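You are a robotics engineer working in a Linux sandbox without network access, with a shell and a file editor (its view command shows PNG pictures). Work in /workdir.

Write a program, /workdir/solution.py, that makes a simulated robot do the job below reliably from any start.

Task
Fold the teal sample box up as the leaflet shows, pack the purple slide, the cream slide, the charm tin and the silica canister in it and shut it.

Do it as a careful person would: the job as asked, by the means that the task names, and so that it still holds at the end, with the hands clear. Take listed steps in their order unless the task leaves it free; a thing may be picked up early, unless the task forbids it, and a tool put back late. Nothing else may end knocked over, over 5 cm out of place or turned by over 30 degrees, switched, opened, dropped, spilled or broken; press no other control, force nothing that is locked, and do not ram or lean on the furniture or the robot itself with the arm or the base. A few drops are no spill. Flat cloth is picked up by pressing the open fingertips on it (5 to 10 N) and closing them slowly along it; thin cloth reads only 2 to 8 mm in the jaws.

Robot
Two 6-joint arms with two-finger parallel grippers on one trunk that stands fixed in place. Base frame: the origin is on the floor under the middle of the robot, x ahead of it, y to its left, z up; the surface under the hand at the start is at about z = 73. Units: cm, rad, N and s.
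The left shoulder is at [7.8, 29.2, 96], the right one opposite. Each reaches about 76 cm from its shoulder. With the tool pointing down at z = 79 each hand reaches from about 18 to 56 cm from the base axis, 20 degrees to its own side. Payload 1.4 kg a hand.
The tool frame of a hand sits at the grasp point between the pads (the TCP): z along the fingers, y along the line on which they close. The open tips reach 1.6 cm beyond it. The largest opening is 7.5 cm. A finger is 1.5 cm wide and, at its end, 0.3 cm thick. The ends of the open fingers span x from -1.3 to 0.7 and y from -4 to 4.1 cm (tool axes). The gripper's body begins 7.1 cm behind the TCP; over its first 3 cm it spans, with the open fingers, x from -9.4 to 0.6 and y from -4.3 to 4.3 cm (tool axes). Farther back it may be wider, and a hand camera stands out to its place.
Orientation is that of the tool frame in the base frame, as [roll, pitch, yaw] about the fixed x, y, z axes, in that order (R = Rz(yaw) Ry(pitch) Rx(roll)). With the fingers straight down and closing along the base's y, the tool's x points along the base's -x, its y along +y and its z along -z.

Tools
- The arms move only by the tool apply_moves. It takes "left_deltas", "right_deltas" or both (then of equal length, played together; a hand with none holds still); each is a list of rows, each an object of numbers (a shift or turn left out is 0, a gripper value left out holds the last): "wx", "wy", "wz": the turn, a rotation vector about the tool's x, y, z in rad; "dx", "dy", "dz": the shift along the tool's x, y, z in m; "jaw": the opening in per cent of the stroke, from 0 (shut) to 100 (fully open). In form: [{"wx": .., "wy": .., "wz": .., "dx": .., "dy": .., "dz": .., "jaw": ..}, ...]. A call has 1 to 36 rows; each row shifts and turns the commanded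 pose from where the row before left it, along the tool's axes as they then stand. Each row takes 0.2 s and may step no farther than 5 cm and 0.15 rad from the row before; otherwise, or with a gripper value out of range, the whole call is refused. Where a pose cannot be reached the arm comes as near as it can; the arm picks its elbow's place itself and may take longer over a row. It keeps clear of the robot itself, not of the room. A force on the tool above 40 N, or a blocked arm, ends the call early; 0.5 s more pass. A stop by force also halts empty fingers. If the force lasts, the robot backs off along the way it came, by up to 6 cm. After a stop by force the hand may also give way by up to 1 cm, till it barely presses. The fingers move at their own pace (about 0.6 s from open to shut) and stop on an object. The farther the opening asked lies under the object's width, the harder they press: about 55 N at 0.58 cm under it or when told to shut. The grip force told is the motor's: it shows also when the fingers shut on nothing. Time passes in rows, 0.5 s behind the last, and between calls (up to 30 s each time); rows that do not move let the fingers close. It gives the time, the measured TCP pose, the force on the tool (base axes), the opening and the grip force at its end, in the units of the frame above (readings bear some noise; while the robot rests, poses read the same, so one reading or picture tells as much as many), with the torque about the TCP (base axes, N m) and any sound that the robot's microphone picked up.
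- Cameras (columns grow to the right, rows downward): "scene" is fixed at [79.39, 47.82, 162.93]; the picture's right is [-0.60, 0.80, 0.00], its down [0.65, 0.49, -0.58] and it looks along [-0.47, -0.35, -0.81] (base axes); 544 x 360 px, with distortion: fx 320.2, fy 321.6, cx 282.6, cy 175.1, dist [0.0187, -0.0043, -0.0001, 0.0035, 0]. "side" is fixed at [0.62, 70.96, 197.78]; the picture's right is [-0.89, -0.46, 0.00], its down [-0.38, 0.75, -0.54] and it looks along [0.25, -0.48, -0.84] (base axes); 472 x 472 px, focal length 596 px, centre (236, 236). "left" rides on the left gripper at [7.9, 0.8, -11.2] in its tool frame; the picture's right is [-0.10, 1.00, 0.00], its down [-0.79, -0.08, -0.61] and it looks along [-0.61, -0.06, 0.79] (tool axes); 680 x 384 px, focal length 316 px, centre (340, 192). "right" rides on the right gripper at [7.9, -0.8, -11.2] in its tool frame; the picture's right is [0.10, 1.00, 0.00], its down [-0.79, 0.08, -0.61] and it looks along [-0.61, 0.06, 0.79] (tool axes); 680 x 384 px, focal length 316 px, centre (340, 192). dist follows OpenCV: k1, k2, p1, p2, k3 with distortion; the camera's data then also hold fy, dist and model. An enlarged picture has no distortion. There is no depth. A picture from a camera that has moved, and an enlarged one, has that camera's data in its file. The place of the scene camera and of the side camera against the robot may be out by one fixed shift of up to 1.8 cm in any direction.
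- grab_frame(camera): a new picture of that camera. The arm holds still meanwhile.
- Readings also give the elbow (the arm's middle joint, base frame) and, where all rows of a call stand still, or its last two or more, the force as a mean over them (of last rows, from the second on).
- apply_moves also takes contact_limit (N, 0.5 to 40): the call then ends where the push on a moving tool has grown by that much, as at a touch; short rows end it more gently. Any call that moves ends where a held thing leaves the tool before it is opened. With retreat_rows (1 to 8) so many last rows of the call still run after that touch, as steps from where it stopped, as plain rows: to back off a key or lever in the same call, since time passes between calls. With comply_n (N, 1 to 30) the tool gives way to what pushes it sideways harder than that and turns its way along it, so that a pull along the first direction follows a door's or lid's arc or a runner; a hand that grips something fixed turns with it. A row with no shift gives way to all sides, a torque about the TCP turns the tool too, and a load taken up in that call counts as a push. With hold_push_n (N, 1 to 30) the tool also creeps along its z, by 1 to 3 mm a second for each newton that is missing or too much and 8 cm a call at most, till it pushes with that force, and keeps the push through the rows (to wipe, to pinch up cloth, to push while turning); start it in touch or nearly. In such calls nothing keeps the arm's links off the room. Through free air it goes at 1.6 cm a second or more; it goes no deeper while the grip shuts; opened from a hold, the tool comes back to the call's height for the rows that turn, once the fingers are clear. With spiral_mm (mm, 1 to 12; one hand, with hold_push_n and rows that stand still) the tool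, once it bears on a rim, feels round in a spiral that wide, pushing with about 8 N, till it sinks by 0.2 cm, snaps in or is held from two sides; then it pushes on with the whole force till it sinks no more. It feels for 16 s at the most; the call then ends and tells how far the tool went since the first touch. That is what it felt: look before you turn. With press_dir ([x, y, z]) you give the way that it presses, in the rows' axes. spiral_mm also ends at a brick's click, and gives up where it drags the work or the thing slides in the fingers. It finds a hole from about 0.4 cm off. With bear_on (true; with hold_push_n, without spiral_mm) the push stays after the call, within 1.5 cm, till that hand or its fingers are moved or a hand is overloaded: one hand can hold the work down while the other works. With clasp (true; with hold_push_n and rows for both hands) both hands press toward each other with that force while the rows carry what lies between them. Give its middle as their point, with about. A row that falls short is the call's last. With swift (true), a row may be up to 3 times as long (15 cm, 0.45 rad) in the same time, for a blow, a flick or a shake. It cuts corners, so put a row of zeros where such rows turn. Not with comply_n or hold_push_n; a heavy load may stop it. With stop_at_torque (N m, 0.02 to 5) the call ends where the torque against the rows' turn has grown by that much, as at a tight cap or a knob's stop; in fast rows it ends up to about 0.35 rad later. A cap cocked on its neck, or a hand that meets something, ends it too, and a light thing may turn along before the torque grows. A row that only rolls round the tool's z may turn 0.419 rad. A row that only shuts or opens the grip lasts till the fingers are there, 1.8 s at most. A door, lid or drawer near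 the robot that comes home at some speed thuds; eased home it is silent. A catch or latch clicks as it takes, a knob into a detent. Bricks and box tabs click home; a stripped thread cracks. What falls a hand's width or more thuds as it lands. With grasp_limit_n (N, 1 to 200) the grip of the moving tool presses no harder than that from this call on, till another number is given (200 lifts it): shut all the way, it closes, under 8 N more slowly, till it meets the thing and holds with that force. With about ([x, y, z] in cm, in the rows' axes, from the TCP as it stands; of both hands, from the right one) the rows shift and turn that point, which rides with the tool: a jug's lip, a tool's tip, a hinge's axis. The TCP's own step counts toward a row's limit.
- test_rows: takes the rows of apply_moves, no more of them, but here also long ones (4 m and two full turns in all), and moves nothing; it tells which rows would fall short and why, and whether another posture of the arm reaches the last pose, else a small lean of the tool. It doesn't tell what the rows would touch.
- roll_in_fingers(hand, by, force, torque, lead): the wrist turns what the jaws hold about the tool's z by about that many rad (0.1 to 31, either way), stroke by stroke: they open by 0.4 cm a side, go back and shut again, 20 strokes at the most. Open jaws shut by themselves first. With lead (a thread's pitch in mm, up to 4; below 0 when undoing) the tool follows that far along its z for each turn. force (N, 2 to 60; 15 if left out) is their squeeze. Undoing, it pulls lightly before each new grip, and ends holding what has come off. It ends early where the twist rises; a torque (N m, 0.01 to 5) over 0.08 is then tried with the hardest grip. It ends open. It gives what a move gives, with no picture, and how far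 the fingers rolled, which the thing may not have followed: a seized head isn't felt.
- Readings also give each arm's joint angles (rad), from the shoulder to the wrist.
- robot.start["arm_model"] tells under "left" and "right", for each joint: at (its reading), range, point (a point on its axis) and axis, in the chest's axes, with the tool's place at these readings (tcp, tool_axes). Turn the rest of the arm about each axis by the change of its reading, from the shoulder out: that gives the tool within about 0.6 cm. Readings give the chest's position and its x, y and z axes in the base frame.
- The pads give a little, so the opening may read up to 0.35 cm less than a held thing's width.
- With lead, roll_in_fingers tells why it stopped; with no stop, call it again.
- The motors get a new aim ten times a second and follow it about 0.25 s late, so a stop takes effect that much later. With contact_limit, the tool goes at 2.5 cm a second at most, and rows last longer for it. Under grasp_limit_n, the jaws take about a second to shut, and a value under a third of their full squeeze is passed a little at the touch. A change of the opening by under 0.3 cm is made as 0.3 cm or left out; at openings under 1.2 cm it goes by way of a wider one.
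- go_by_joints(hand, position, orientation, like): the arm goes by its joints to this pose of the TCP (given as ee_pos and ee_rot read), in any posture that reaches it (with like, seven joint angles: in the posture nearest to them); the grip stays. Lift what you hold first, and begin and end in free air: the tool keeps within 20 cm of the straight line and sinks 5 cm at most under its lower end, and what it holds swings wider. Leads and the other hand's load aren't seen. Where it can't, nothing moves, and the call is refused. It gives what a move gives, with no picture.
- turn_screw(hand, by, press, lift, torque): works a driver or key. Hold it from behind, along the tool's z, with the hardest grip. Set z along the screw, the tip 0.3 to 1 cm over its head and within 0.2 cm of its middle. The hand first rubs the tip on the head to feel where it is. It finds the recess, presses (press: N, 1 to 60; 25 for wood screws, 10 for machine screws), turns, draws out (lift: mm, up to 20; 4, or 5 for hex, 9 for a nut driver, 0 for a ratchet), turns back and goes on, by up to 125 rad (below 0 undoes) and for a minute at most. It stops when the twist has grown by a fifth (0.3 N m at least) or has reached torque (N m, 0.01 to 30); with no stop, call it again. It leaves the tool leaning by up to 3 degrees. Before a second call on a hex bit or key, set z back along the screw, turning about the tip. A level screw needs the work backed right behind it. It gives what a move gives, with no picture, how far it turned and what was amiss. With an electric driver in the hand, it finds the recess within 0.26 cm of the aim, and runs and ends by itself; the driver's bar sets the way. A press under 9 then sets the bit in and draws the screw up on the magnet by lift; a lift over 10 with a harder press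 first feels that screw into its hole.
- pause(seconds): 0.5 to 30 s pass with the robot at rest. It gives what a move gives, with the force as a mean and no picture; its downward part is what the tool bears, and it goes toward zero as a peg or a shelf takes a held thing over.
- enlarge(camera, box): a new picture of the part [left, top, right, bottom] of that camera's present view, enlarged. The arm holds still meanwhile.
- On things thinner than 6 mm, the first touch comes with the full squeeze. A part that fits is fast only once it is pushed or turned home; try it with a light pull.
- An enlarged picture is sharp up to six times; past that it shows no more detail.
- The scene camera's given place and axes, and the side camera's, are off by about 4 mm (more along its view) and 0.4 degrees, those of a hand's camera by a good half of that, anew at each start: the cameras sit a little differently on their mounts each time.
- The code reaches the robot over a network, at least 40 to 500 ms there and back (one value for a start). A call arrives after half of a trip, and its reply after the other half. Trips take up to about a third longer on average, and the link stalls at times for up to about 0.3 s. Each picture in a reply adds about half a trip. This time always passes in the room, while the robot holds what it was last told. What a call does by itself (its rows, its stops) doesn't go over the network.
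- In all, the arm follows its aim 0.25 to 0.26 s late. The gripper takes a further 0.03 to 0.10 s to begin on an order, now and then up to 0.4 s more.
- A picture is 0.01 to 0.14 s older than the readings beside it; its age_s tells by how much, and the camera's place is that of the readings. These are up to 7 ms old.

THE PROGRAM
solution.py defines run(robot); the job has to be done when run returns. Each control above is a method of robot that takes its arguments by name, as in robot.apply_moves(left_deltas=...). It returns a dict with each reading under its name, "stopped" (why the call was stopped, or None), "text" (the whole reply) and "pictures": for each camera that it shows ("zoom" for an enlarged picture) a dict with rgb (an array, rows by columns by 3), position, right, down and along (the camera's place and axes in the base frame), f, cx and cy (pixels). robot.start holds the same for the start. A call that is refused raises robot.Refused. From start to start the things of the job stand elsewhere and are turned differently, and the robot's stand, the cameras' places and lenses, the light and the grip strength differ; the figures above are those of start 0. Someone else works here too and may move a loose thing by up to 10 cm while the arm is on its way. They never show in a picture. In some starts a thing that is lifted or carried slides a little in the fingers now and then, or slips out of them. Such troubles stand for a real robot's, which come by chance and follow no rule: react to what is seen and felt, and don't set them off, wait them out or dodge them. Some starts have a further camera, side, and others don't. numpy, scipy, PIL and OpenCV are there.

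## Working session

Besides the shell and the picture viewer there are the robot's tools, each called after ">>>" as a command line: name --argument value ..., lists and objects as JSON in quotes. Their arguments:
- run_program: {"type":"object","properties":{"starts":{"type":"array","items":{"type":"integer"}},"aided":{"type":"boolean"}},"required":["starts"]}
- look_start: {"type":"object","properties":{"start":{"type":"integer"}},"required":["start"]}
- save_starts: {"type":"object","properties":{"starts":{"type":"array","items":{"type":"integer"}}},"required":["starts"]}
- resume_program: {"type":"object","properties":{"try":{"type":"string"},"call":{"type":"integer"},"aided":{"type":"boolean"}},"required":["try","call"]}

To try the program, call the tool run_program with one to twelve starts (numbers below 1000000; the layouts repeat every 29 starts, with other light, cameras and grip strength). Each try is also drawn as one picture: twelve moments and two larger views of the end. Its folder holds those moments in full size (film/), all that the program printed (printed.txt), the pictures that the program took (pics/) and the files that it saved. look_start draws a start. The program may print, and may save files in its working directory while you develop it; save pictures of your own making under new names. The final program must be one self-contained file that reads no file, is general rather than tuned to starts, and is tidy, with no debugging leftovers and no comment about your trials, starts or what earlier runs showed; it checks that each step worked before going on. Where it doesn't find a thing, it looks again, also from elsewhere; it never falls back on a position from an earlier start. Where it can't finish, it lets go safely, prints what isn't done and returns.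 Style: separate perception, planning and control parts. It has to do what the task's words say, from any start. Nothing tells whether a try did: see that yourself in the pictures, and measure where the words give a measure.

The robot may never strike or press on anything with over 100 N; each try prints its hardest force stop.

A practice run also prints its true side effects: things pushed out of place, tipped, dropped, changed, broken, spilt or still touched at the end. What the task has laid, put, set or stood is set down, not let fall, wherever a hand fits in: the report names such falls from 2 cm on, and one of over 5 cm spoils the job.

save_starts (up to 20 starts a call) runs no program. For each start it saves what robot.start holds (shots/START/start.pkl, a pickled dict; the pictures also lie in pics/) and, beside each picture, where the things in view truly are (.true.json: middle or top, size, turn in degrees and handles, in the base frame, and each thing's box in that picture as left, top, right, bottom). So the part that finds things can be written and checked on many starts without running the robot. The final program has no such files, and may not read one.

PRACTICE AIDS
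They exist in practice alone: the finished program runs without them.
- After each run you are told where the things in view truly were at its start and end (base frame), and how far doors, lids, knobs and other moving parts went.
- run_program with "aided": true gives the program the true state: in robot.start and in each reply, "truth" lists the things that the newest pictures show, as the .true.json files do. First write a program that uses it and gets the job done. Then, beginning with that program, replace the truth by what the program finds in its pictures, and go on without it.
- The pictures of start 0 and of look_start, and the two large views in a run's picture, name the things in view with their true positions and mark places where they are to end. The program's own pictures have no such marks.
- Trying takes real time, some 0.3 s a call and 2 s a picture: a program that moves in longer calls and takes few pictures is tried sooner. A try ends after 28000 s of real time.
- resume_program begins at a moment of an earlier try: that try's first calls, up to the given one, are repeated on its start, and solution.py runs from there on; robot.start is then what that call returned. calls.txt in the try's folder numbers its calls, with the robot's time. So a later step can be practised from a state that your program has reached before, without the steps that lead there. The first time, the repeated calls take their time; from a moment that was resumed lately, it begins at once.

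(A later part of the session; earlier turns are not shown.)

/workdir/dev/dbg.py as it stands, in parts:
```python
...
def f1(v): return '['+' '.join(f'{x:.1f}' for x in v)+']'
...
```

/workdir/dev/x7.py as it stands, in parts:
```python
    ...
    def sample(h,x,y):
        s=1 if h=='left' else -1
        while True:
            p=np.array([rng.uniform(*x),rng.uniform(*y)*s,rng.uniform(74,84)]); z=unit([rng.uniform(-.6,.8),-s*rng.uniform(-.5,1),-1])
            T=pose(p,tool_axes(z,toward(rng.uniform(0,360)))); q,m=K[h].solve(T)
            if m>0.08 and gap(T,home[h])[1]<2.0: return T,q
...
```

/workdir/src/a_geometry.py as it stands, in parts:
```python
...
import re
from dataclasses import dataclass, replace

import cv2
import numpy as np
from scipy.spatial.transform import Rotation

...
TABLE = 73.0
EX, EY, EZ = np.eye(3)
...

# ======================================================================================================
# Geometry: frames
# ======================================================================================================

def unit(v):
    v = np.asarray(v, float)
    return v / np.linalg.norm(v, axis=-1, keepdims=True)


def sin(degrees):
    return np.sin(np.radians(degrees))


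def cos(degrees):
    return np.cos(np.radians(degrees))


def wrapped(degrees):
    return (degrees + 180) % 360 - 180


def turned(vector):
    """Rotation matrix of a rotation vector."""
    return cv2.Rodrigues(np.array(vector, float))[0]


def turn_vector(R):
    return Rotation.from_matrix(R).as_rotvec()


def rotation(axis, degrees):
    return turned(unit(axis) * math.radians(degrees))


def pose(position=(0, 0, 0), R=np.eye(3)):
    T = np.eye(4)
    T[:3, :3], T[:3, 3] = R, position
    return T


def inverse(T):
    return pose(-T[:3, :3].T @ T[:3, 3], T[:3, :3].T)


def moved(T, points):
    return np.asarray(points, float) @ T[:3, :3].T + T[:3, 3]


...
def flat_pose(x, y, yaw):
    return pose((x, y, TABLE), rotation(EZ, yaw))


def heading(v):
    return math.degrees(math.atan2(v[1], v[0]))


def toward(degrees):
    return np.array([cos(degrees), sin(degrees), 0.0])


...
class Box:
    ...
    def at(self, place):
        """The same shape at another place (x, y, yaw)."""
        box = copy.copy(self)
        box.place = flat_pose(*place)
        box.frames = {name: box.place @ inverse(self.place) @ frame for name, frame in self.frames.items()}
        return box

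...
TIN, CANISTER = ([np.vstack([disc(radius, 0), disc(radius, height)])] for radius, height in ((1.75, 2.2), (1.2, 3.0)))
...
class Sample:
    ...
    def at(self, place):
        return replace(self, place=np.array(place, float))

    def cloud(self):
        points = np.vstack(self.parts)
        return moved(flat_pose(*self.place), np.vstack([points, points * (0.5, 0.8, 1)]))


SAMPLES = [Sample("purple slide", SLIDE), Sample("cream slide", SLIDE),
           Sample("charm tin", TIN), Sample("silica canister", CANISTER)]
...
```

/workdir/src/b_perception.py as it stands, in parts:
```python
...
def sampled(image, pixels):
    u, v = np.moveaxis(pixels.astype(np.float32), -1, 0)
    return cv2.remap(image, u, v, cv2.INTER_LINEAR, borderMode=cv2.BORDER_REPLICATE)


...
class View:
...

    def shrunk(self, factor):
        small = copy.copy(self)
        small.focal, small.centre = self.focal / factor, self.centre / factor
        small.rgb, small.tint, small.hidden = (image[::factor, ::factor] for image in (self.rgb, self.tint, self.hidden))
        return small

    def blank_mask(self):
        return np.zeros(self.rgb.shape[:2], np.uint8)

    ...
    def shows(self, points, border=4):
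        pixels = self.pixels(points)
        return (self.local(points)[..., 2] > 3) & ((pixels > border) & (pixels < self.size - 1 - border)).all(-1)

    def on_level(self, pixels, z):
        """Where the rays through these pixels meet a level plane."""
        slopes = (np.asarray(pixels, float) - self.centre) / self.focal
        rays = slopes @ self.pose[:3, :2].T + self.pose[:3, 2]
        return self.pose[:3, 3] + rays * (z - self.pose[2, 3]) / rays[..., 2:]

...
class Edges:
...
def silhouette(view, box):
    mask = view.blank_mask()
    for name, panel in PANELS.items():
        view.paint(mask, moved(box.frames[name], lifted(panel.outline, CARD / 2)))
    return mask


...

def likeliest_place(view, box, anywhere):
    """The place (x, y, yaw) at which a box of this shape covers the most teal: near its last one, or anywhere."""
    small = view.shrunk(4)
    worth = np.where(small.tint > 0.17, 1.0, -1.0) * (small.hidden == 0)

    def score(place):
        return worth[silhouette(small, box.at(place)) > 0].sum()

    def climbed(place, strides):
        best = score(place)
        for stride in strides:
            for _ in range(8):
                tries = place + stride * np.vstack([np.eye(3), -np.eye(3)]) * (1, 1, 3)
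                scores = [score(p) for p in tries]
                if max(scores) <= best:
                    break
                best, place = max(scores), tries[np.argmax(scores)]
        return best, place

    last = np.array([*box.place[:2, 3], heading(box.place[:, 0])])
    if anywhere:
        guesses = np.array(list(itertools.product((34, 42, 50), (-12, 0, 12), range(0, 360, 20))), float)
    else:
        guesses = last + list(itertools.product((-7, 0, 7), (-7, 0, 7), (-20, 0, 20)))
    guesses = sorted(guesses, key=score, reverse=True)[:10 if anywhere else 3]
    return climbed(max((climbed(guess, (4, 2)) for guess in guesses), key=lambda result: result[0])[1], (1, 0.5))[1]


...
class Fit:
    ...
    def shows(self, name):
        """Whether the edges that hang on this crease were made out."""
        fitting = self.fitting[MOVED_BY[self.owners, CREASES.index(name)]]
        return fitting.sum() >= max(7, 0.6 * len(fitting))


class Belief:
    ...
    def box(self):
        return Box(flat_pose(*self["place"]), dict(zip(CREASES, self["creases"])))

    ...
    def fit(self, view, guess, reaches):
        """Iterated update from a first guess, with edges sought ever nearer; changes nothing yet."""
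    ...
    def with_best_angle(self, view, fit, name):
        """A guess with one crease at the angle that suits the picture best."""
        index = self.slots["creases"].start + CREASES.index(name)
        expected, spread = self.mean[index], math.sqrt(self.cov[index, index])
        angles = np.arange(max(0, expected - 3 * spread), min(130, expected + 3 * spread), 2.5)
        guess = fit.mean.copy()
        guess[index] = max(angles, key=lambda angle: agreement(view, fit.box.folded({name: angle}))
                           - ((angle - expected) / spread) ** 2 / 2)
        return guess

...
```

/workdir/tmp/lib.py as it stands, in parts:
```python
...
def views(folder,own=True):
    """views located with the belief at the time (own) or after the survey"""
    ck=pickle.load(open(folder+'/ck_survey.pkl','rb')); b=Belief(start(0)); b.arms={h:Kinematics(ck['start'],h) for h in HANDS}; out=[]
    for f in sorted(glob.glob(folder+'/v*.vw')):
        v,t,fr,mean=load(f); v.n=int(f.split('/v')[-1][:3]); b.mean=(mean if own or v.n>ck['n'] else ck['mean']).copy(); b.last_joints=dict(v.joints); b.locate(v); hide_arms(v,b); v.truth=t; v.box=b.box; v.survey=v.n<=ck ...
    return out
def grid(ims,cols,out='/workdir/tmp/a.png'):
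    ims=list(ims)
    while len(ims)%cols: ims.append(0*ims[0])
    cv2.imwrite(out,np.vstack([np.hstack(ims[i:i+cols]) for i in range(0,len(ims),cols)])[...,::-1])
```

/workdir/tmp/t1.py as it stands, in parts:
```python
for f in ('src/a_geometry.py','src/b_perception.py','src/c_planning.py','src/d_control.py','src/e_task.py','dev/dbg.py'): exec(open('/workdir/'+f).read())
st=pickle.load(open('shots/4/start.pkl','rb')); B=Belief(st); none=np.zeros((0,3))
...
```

View /workdir/tmp/a.png

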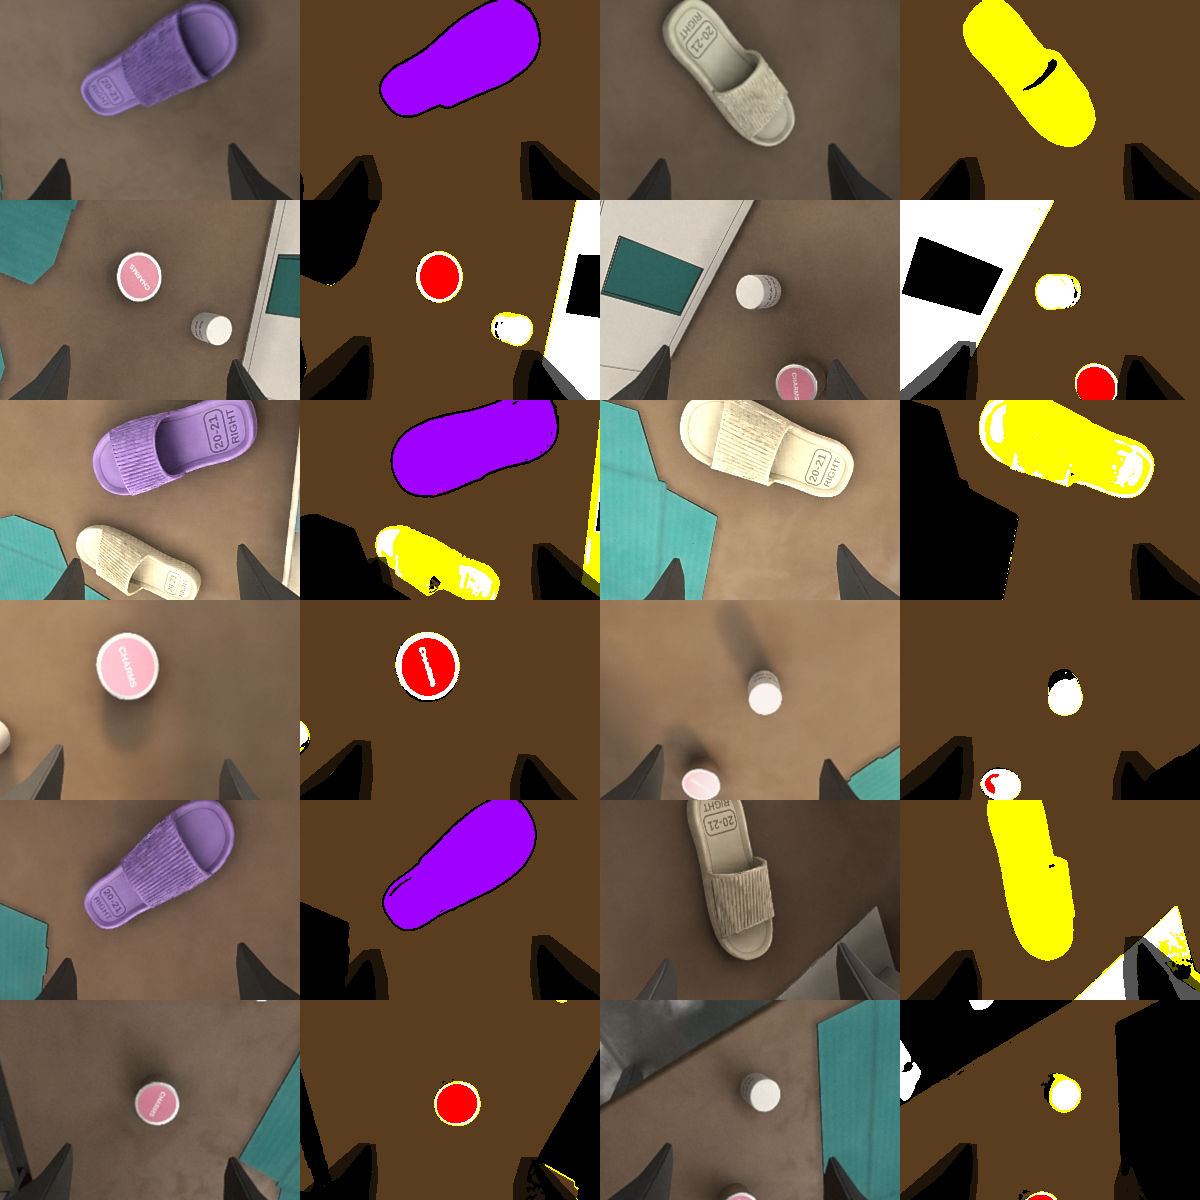

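```bash
cd /workdir && ls runs | tr '\n' ' ' | cut -c1-1500; echo; ls runs/080_start4 | head -20; grep -l "0.6" dev/y*.py dev/x*.py; cat dev/y2.py | head -60
```

```text
003_start2 004_start4 005_start4 006_start4 007_start4 008_start4 009_start4 010_start4 011_start4 012_start4 013_start27 013_start4 014_start4 015_start4 016_start4 017_start4 018_start4 019_start4 020_start4 021_start4 022_start4 023_start4 024_start4 025_start4 026_start4 027_start4 028_start4 029_start4 030_start4 031_start4 032_start4 033_start4 034_start4 035_start4 036_start4 037_start4 038_start4 039_start4 040_start4 041_start4 042_start4 043_start4 044_start4 045_start4 046_start4 047_start4 048_start4 049_start4 050_start4 051_start4 052_start4 053_start4 054_start4 055_start4 056_start4 057_start4 058_start4 059_start4 060_start4 061_start4 062_start4 063_start4 064_start4 065_start4 066_start4 067_start4 068_start4 069_start4 070_start4 071_start4 072_start4 073_start4 074_start4 075_start4 076_start4 077_start4 078_start4 079_start4 080_start4 081_start4 082_start11 082_start18 082_start24 083_start11 083_start18 083_start24 

calls.txt
ck_shut.pkl
ck_stop.pkl
film
film.png
log.txt
pics
printed.txt
solution.py
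v567_left.png
v567_left.vw
dev/x2.py
dev/x5.py
dev/x6.py
dev/xp.py
def run(robot):
    for c in ('left','right','side'):
        r=robot.grab_frame(camera=c); save_png(c+'.png',r['pictures'][c]['rgb'])
    print([ (t['name'][16:],t.get('now')) for t in r['truth']])
```

```bash
cd /workdir && for r in 039 053 080 081; do echo "== $r"; awk '/^def run\(/{f=1} f' runs/${r}_start4/solution.py; done; echo; cat runs/080_start4/printed.txt | cut -c1-220 | tail -22
```

```text
== 039
def run(robot):
    j=devjob(robot,'/workdir/runs/029_start4/ck_sides.pkl')
    for n in('side+','side-'):
        place=j.box.place
        st,ho=j.choose_held(sweeping_strokes(j.box,n,(-4,0,4),140,depth=1.2),SPOTS); print(desc(st,j.box),'|',desc(ho,j.box))
        hs=j.begin(ho,place); j.arms.follow(ho.hand,hs)
        aims=j.begin(st,place); h=st.hand
        j.arms.follow(h,[replace(a,feel=False) for a in aims[:13]]); j.say('135',h); a=aims[12]; way=unit(unit(a.push)*.4+a.pose[:3,2]*.6-EZ*.3); print(way)
        try:
            for f in (8,14,20,25,30):
                j.arms.follow(h,[replace(a,push=way*f,feel=False,wait=3)]); j.say(f'f{f} g{gap(j.arms.commands[h],j.arms.poses[h])[0]:.1f} {gap(j.arms.commands[h],j.arms.poses[h])[1]:.2f}',h)
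        except Stopped as e: print(e)
        j.arms.follow(h,[replace(x,pace=.5,feel=False) for x in aims[13:]]); j.park(h); j.arms.follow(ho.hand,hs[-2::-1]); j.sync()
    j.ck('sides')
== 053
def run(robot):
    j=devjob(robot,'/workdir/runs/051_start4/ck_rolled.pkl'); box=j.box; h='left'; j.arms.commands['right']=j.arms.poses['right']
    R=tool_axes(-EZ,box.direction(EX))
    def A(y,z,o,f=0,R=R,x=0,**k): return Aim(tool_pose(box.point(x,y,z),R,TIP),o,box,-f*EZ,TIP,**k)
    def rep(tag):
        t=j.spy.angles(); r=j.arms.reading
        print(tag,[round(t[n],1) for n in FRONT],round(sum(t[n] for n in FRONT),1),'w',r[h+'_gripper_width'],'G',r[h+'_grasp_force'],f1(moved(inverse(box.place)@j.arms.tool(h),TIP)),f1(r[h+'_ft_force']),round(gap(j.arms.commands[h],j.arms.poses[h])[1],2),r.get('heard'))
    g=18
    j.arms.follow(h,[A(-7.3,2.5,2.5,wait=2)]); rep('up')
    j.arms.follow(h,[A(-7.3,2.5,0,wait=8,grip=g)]); rep('pinch')
    for f in(8,12,16,20,24,28):
        j.arms.follow(h,[A(-7.3,2.3,0,f,wait=2,grip=g,pace=.6)]); rep(f'wipe{f}')
    j.arms.follow(h,[A(-7.3,2,0,0,wait=2,grip=g),A(-7.3,2,2.5,0,wait=3),A(-7.3,8,2.5)]); rep('open')
    R2=tool_axes(-EZ,box.direction(-EY))
    j.arms.follow(h,[A(-7.0,7,2,R=R2)])
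    for f in(8,15):
        j.arms.follow(h,[A(-7.0,6.2,2,f,R=R2,wait=2)]); rep(f'press{f}')
    j.arms.follow(h,[A(-7.0,9,2,R=R2)]); rep('off'); j.park(h); j.park('right'); j.sync(); j.ck('locked')
== 080
def run(robot):
    j=devjob(robot,'/workdir/runs/077_start4/ck_half.pkl'); box=j.box
    R=j.arms.tool('right')[:3,:3]
    tk=ranked(j.belief,tucking_strokes(j.box,'left'),j.obstacles)[0]; print(desc(tk,box))
    def stop(force,off=0,z=4.9,**more):
        a=touching(box.folded({'back':89}),'back',R,(0,HALF_WIDTH+z),90,off,**more); return replace(a,push=force*box.direction(-EY))
    a0=tk.aims[0]; out=replace(a0,pose=shifted(a0.pose,box.direction(-EY)*10))
    j.arms.travel('left',out); j.arms.follow('left',[replace(a0,wait=2)]); j.look('left')
    j.arms.follow('left',tk.aims[1:3]); show(j,'on')
    a=on_lid(box,R,0,90,54,off=2); a.push=np.zeros(3)
    j.arms.follow('right',[a]); show(j,'off')
    j.arms.follow('right',[raised(stop(0,1.5),3),stop(0,1.5),stop(0.5,pace=.6,wait=1)]); show(j,'stop'); j.ck('stop')
    for i,a in enumerate(tk.aims[3:]):
        f=max(0,a.push@box.direction(EY))
        j.arms.pass_through({'left':[a],'right':[stop(f,0 if i<12 else 1.5)]}); show(j,round(f,1),a)
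        if j.spy.angles()['lid']<45: return
    j.park('left'); j.park('right'); j.spy.pause(seconds=20); j.sync(); j.ck('shut')
== 081
def run(robot):
    j=devjob(robot,'/workdir/runs/080_start4/ck_shut.pkl'); box=j.box
    R=tool_axes(-EZ,-EX)
    def aim(z,press=0,**m): return Aim(tool_pose(box.point(0,-3,z),R,TIP),0,box,-press*EZ,TIP,**m)
    j.arms.travel('left',aim(13))
    for a in (aim(9),aim(7.5,3,pace=.5,wait=1),aim(6.3,4,pace=.5,wait=1),aim(6.2,10,pace=.5,wait=3),aim(6.6,0,pace=.5,wait=1),aim(9,pace=.5)):
        j.arms.follow('left',[a]); show(j,a.push[2])
    j.park('left'); j.spy.pause(seconds=25); j.sync(); j.ck('shut')
    closeup(j,'left',box.point(-5,-7,6),box.direction(unit((.4,1,-.5))),18,'front',half=6)

left m=0.00 p=[-0.3 -4.2 14.8] z=[-0.00 -0.09 -1.00] x=[1.00 -0.00 -0.00]
on | 90 56 52 [37.8 8.3 177.0] ;; off | 90 56 52 [37.8 8.3 177.0] ;; stop | 90 56 52 [37.8 8.3 177.0] ;; CK stop call 573
0.6 89 56 65 | 90 59 58 [37.8 8.2 177.0] ;; 1.5 89 58 75 | 90 61 68 [37.7 8.1 177.0] ;; 2.5 88 60 84 | 90 61 78 [37.8 8.1 177.0] ;; 2.9 88 61 94 | 90 62 86 [37.8 8.1 177.0] ;; 3.1 87 63 104 | 90 63 91 [37.8 8.1 177.0] ;;
CK shut call 605
```

```bash
cd /workdir && python3 - <<'EOF'
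import re
p='src/b_perception.py'; s=open(p).read()
old=s[s.index('def likeliest_place'):s.index('# ======================================================================================================\n# Perception: one Kalman')]
new='''def climbed(score, place, strides):
    """The best score and place (x, y, yaw) that hill climbing finds."""
    best = score(place)
    for stride in strides:
        for _ in range(8):
            tries = place + stride * np.vstack([np.eye(3), -np.eye(3)]) * (1, 1, 5)
            scores = [score(p) for p in tries]
            if max(scores) <= best:
                break
            best, place = max(scores), tries[np.argmax(scores)]
    return best, place


def likeliest_place(view, box, anywhere):
    """The place at which a box of this shape covers the most teal: near its last one, or anywhere."""
    small = view.shrunk(4)
    worth = np.where(small.tint > 0.17, 1.0, -1.0) * (small.hidden == 0)

    def score(place):
        return worth[silhouette(small, box.at(place)) > 0].sum()

    if anywhere:
        guesses = np.array(list(itertools.product((34, 42, 50), (-12, 0, 12), range(0, 360, 20))), float)
    else:
        guesses = place_of(box.place) + list(itertools.product((-7, 0, 7), (-7, 0, 7), (-20, 0, 20)))
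    guesses = sorted(guesses, key=score, reverse=True)[:10 if anywhere else 3]
    rough = max((climbed(score, guess, (3, 1.5)) for guess in guesses), key=lambda result: result[0])[1]
    return climbed(score, rough, (0.8, 0.4))[1]


'''
s=s.replace(old,new)
s=s.replace("angles = np.arange(max(0, expected - 3 * spread), min(130, expected + 3 * spread), 2.5)","angles = np.arange(max(-20 if \"ear\" in name else 0, expected - 3 * spread), min(130, expected + 3 * spread), 2.5)")
s+='''

# ======================================================================================================
# Perception: the samples and the table
# ======================================================================================================

class Tones:
    """Which pixels of a view show the bare table, and which the samples' colours."""

    def __init__(self, view):
        red, green, blue = np.moveaxis(np.log(cv2.GaussianBlur(view.rgb.astype(np.float32), (0, 0), 1) + 4), -1, 0)
        shade = np.dstack([red - green, blue - green, green])
        brown = (abs(shade[..., :2] - (0.21, -0.23)) < 0.12).all(-1) & (view.hidden == 0)
        shade -= np.median(shade[brown], 0) if brown.any() else (0.21, -0.23, 4.7)
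        plain = (abs(shade) < (0.06, 0.07, 0.6)).all(-1) & brown
        sums = cv2.blur(np.dstack([shade, 1 + 0 * red]) * plain[..., None], (161, 161))
        redness, blueness, brightness = np.moveaxis(shade - sums[..., :3] / (sums[..., 3:] + 0.02), -1, 0)
        self.bare = (abs(redness) < 0.065) & (abs(blueness) < 0.085) & (brightness < 0.3)
        self.purple = (blueness > 0.33) & (redness > -0.25) & (brightness < 0.4)
        self.pale = ~self.bare & (redness > -0.3) & (abs(blueness - 0.15) < 0.27) & (brightness > -0.2) & ~self.purple
        self.pink = self.pale & (redness > -0.08) & (blueness > 0.17)


def figure(view, sample):
    """The sample's silhouette in a view; of the tin only the top, since its side mirrors the table."""
    mask = view.blank_mask()
    for part in sample.parts:
        shown = part[part[:, 2] > 0] if sample.parts is TIN else part
        pixels = view.pixels(moved(flat_pose(*sample.place), shown))
        cv2.fillConvexPoly(mask, cv2.convexHull(np.round(pixels * 8).astype(np.int32)), 1, cv2.LINE_8, 3)
    return mask


def blob_places(view, coloured, sample):
    """First guesses from the patches of a sample's colour that have about its size."""
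    count, labels, stats, _ = cv2.connectedComponentsWithStats(cv2.erode(coloured.astype(np.uint8), np.ones((3, 3))))
    for i in np.flatnonzero(stats[1:, cv2.CC_STAT_AREA] > 25) + 1:
        points = view.on_level(np.argwhere(labels == i)[::3, ::-1], TABLE + 1.8)
        spreads, axes = np.linalg.eigh(np.cov(points[:, :2].T))
        length = 4 * math.sqrt(spreads[1])
        if view.local(points)[:, 2].min() > 5 and (7 < length < 19 if sample.is_slide else 1.5 < length < 6):
            yield np.array([*points.mean(0)[:2], heading(axes[:, 1]) + 90])


def sightings(view, box, sample):
    """The places at which a view may show the sample, each with its credibility from 0 to 1."""
    tones, visible = view.tones, view.hidden == 0
    coloured = (tones.purple if "purple" in sample.name else tones.pale) & visible
    worth = (2 * coloured.astype(np.float32) - 1) * visible
    ground = tones.bare | (silhouette(view, box) > 0)

    def score(place):
        mask = figure(view, sample.at(place))
        return cv2.mean(worth, mask)[0] * cv2.countNonZero(mask)

    guesses = list(blob_places(view, coloured, sample))
    if sample.place is not None and view.shows(sample.cloud()).mean() > 0.5:
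        guesses.append(sample.place)
    for guess in guesses:
        fits = [climbed(score, guess + (0, 0, turn), (0.8, 0.3, 0.1)) for turn in ((0, 180) if sample.is_slide else (0,))]
        seen = sample.at(max(fits, key=lambda fit: fit[0])[1])
        mask, cloud = figure(view, seen), seen.cloud()
        shown = view.shows(cloud) & (sampled(view.hidden, view.pixels(cloud)[None])[0] == 0)
        distance = cv2.distanceTransform(1 - mask, cv2.DIST_L2, 3) * view.local(cloud)[:, 2].mean() / view.focal
        inside, ring = (mask > 0) & visible, (distance > 0.3) & (distance < 1.2) & visible
        if shown.mean() > 0.5 and inside.any() and ring.any():
            pink = tones.pink[inside].mean()
            hue = 0.6 + 0.4 * pink if sample.parts is TIN else 1 - 0.7 * pink
            yield shown.mean() * coloured[inside].mean() * ground[ring].mean() * hue, seen


def best_sighting(views, box, sample, plausible):
    """The sample where the views agree on it most, or None."""
    found = [(weight, seen) for view in views for weight, seen in sightings(view, box, sample)
             if weight > 0.4 and plausible(seen)]

    def support(sighting):
        return sighting[0] + sum(weight ** 2 for weight, seen in found if seen.distance(sighting[1]) < 3)

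    return max(found, key=support)[1] if found else None


CELL = 0.5
CELLS = np.stack(np.meshgrid(np.arange(5, 95, CELL), np.arange(-80, 80, CELL), [TABLE], indexing="ij"), -1)[:, :, 0]


def cells_near(points, distance):
    return cKDTree(points[:, :2]).query(CELLS[..., :2], distance_upper_bound=distance)[0] < distance


class Table:
    """The table's near edge and right end, and what stands on it besides the things of the job."""

    def __init__(self, views, known):
        seen = bare = 0
        for view in views:
            pixels = view.pixels(CELLS)
            shown = view.shows(CELLS, 0) & (sampled(view.hidden, pixels) == 0) & (unit(view.pose[:3, 3] - CELLS)[..., 2] > 0.45)
            seen, bare = seen + shown, bare + shown * sampled(view.tones.bare.astype(np.uint8), pixels)
        share, known = bare / np.maximum(seen, 1), cells_near(known, 2)
        self.frame = self.corner((2 * share - 1) * (seen > 0) * ~known * (CELLS[..., 0] < 62))
        taken = (share < 0.25) & (seen > 0) & ~known & (self.inset(CELLS) > 2)
        taken = cv2.morphologyEx(taken.astype(np.uint8), cv2.MORPH_OPEN, np.ones((7, 7))) > 0
        self.obstacles = self.relief(taken)
        self.free = CELLS[(seen > 0) & ~taken & (self.inset(CELLS) > 0)]

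    @staticmethod
    def corner(worth):
        """The frame whose first quadrant takes in the most worth."""
        def best(yaw):
            local = CELLS[..., :2].reshape(-1, 2) @ rotation(EZ, yaw)[:2, :2]
            bins = np.arange(5, 75, CELL), np.arange(-85, 70, CELL)
            sums = np.histogram2d(*local.T, bins, weights=worth.ravel())[0][::-1, ::-1].cumsum(0).cumsum(1)[::-1, ::-1]
            i, j = np.unravel_index(sums.argmax(), sums.shape)
            return sums.max(), flat_pose(0, 0, yaw) @ pose((bins[0][i], bins[1][j], 0))

        return max(map(best, np.arange(-8, 8.1, 0.5)), key=lambda result: result[0])[1]

    def relief(self, taken):
        """Points on the obstacles: what stands at the back is taken to be tall and to lean away, the rest to be low."""
        behind = moved(inverse(self.frame), CELLS)[..., 0] > 37
        low = taken & (np.cumsum(taken & ~behind, 0) > 0) & (np.cumsum(np.diff(taken, axis=0, prepend=0) > 0, 0) == 1)
        heights = np.where(low, 7, np.minimum(2 * CELL * np.cumsum(taken & ~low, 0), 35))
        rim = taken & (cv2.erode(taken.astype(np.uint8), np.ones((3, 3))) == 0)
        points = CELLS + heights[..., None] * EZ
        return np.vstack([points[::4, ::4][taken[::4, ::4]], points[rim][::3], CELLS[rim & low][::3] + 3 * EZ])

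    def inset(self, points):
        """How far points lie in from the table's edges."""
        return moved(inverse(self.frame), points)[..., :2].min(-1)
'''
open(p,'w').write(s)
p='src/a_geometry.py'; s=open(p).read()
s=s.replace("from scipy.spatial.transform import Rotation","from scipy.spatial import cKDTree\nfrom scipy.spatial.transform import Rotation")
s=s.replace('''def toward(degrees):''','''def place_of(T):
    """The x, y and yaw of a level pose."""
    return np.array([*T[:2, 3], heading(T[:, 0])])


def toward(degrees):''')
s=s.replace('''    def cloud(self):
        points = np.vstack(self.parts)''','''    def distance(self, sample):
        return np.linalg.norm(self.place[:2] - sample.place[:2])

    def cloud(self):
        points = np.vstack(self.parts)''')
open(p,'w').write(s)
p='src/b_perception.py'; s=open(p).read()
s=s.replace('''    def shrunk(self, factor):''','''    @cached_property
    def tones(self):
        return Tones(self)

    def shrunk(self, factor):''')
open(p,'w').write(s)
p='src/a_geometry.py'; s=open(p).read()
s=s.replace("from dataclasses import dataclass, replace\n","from dataclasses import dataclass, replace\nfrom functools import cached_property\n")
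open(p,'w').write(s)
EOF
cat > tmp/q2.py <<'EOF'
exec(open('/workdir/tmp/lib.py').read())
ims=[]
for s in (11,18,24):
    vs=views(f'/workdir/runs/083_start{s}',False); sv=[v for v in vs if v.survey]; box=sv[-1].box; T=true_things(s); found=[]
    t0=time.time()
    for sm in SAMPLES:
        tr=np.array([*T[sm.name]['centre'][:2],T[sm.name]['yaw']])
        b=best_sighting(sv,box,sm,lambda x: all(x.distance(o)>2.5 for o in found)); found.append(b)
        def err(x): e=x.place-tr; e[2]=wrapped(e[2]) if sm.is_slide else 0; return f1(e)
        print(s,sm.name,err(b),'|',*[f"{w:.2f}{err(x)}" for v in sv for w,x in sightings(v,box,sm) if w>.3])
        print('      close',*[f"{w:.2f}{err(x)}" for v in views(f'/workdir/runs/083_start{s}') if not v.survey for w,x in sightings(v,box,b) if w>.3])
    t1=time.time(); tb=Table(sv,np.vstack([box.cloud()]+[x.cloud() for x in found])); print(f'{t1-t0:.1f} {time.time()-t1:.1f}',place_of(tb.frame),len(tb.obstacles))
    im=np.zeros((380,640,3),np.uint8); px=lambda P:(np.c_[(80-P[:,1])*4,(100-P[:,0])*4]).astype(int).clip(0,(639,379))
    for P,col in((tb.free,(120,80,40)),(box.cloud(),(0,255,255)),*[(x.cloud(),(255,0,255)) for x in found]): q=px(P); im[q[:,1],q[:,0]]=col
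    for q,z in zip(px(tb.obstacles),tb.obstacles[:,2]-73): cv2.circle(im,tuple(map(int,q)),2,(255,int(255-z*7),int(255-z*7)),-1)
    ims.append(im)
grid(ims,2)
EOF
python3 tmp/q2.py
```

```text
11 purple slide [-0.6 -0.8 2.5] | 0.95[-0.6 -0.8 2.5] 0.81[-0.6 -0.1 3.1] 0.50[-0.5 -0.2 0.1] 0.66[-0.4 1.0 1.2]
      close 0.93[-0.6 -0.1 0.8] 0.93[-0.5 -0.1 1.0]
11 cream slide [-0.5 -0.1 -0.8] | 1.00[-0.5 -0.1 -0.8] 0.98[-0.2 -0.4 -1.2] 0.32[-0.9 35.2 146.1] 0.40[-17.3 -97.1 125.0] 0.45[-3.6 -118.6 33.4] 0.95[0.5 1.7 -2.6] 0.35[22.2 28.9 44.1] 0.46[7.3 -58.3 20.5] 0.45[-0.2 -122.8 34.2]
      close 0.85[0.1 -0.4 -1.0] 0.85[0.0 -0.4 -1.3] 0.96[-0.5 -0.1 -1.1] 0.96[-0.6 -0.1 -0.8]
11 charm tin [-0.8 -0.1 0.0] | 0.92[-1.5 -0.1 0.0] 0.62[-1.3 -0.5 0.0] 0.89[-0.8 -0.4 0.0] 0.91[-0.7 0.5 0.0] 0.33[7.7 49.4 0.0] 0.89[-1.1 0.3 0.0] 0.93[-0.8 -0.1 0.0]
      close 0.66[-0.8 -0.1 0.0] 0.89[-0.9 -0.2 0.0] 0.48[5.5 -4.3 0.0] 0.88[-0.9 -0.2 0.0] 0.48[5.6 -4.4 0.0] 0.44[-0.9 -0.3 0.0] 0.43[-0.9 -0.3 0.0]
11 silica canister [-6.5 58.6 0.0] | 0.59[-6.5 58.6 0.0] 0.39[-7.7 3.2 0.0] 0.36[-5.4 1.9 0.0] 0.39[-7.2 3.2 0.0] 0.41[-7.3 4.5 0.0] 0.47[1.3 54.2 0.0] 0.31[-5.4 4.6 0.0] 0.38[-7.1 4.2 0.0]
      close 0.52[-5.8 59.8 0.0] 0.36[8.6 32.7 0.0] 0.55[-6.7 60.7 0.0] 0.34[-7.3 4.1 0.0] 0.98[-0.9 -0.3 0.0] 0.99[-0.9 -0.3 0.0] 0.35[-7.1 3.7 0.0]
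5.1 0.1 [ 32.1  -45.78  -0.5 ] 488
18 purple slide [-2.1 0.5 2.1] | 0.91[-2.1 0.2 1.9] 0.53[-2.2 0.8 4.5] 0.95[-2.1 0.5 2.1] 0.51[-2.3 2.1 2.3]
      close 0.85[-2.3 0.3 2.1] 0.86[-2.2 0.3 2.1]
18 cream slide [-1.2 2.4 3.5] | 0.96[-1.9 0.5 2.5] 0.36[2.6 -76.5 -154.0] 0.86[-1.8 0.7 1.4] 0.98[-1.2 2.4 3.5] 0.53[11.0 19.6 124.5] 0.97[-1.7 2.4 1.4] 0.37[26.1 -46.9 24.4] 0.32[20.1 -100.0 -139.4]
      close 0.98[-2.0 0.6 0.7] 0.98[-2.0 0.6 0.5] 0.94[-1.9 0.8 3.2] 0.94[-1.9 0.8 2.5] 0.40[23.9 -99.9 -167.5] 0.56[26.3 -64.3 25.0]
18 charm tin [0.4 1.9 0.0] | 0.82[-0.4 1.0 0.0] 0.69[-0.3 1.2 0.0] 0.43[-9.7 2.7 0.0] 0.95[0.4 1.9 0.0] 0.49[-10.2 1.8 0.0] 0.90[-0.4 1.3 0.0] 0.57[0.3 1.2 0.0] 0.47[-9.9 2.1 0.0] 0.93[0.2 1.4 0.0]
      close 0.62[-0.4 2.7 0.0] 0.86[-0.4 1.3 0.0] 0.48[-10.2 1.8 0.0] 0.86[-0.4 1.2 0.0] 0.46[-9.9 2.0 0.0] 0.66[0.2 1.5 0.0] 0.66[0.2 1.5 0.0]
18 silica canister [-0.2 0.8 0.0] | 0.42[10.1 -0.3 0.0] 0.50[9.7 -0.5 0.0] 0.98[0.4 1.6 0.0] 0.39[10.7 0.9 0.0] 0.99[-0.2 0.8 0.0] 0.42[9.9 0.2 0.0] 0.99[0.2 1.3 0.0] 0.41[10.8 0.6 0.0]
      close 0.32[9.9 0.9 0.0] 0.99[-0.4 1.1 0.0] 0.99[-0.4 1.0 0.0] 0.99[0.2 1.3 0.0] 0.74[10.5 0.8 0.0] 1.00[0.3 1.3 0.0]
4.6 0.1 [ 24.81 -65.67   2.  ] 1033
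24 purple slide [-0.0 -0.1 2.9] | 0.96[-0.0 -0.1 2.9] 0.56[-0.6 -0.1 2.0] 0.87[-0.2 0.1 0.7] 0.91[-0.3 1.3 3.3] 0.78[-0.7 1.3 3.0]
      close 0.90[-0.2 0.3 3.4] 0.91[-0.3 0.2 0.9]
24 cream slide [-0.2 2.3 2.4] | 0.67[0.8 0.6 2.3] 0.35[-40.1 -74.2 7.4] 0.62[2.1 -14.1 -60.7] 0.97[0.1 0.5 0.3] 0.97[-0.2 2.3 2.4] 0.70[1.7 3.1 174.1] 0.32[3.4 -36.9 -74.2] 0.33[-8.5 -96.3 19.9] 0.85[0.2 1.4 -1.7]
      close 0.34[-24.3 20.1 -79.8] 0.92[-0.6 0.2 0.2] 0.39[-0.8 -17.8 171.2] 0.92[-0.6 0.2 0.4] 0.54[-9.4 -119.6 93.6]
24 charm tin [0.7 0.6 0.0] | 0.80[0.7 -0.5 0.0] 0.45[29.7 74.7 0.0] 0.38[30.6 75.6 0.0] 0.46[-7.3 7.0 0.0] 0.80[0.9 1.0 0.0] 0.48[-7.6 6.9 0.0] 0.93[0.7 0.6 0.0]
      close 0.89[0.6 0.4 0.0] 0.90[0.7 0.4 0.0] 0.41[-7.3 6.6 0.0] 0.89[0.9 0.4 0.0] 0.90[1.0 0.5 0.0]
24 silica canister [0.8 0.5 0.0] | 0.44[8.9 -7.5 0.0] 0.32[39.3 69.7 0.0] 1.00[0.8 0.5 0.0] 0.53[9.1 -6.0 0.0] 0.99[0.8 0.4 0.0] 0.39[9.2 -6.0 0.0]
      close 0.35[9.0 -5.7 0.0] 0.90[1.0 0.5 0.0] 0.38[9.4 -6.0 0.0] 0.91[1.0 0.5 0.0]
4.5 0.1 [ 29.65 -65.49   1.  ] 825
```

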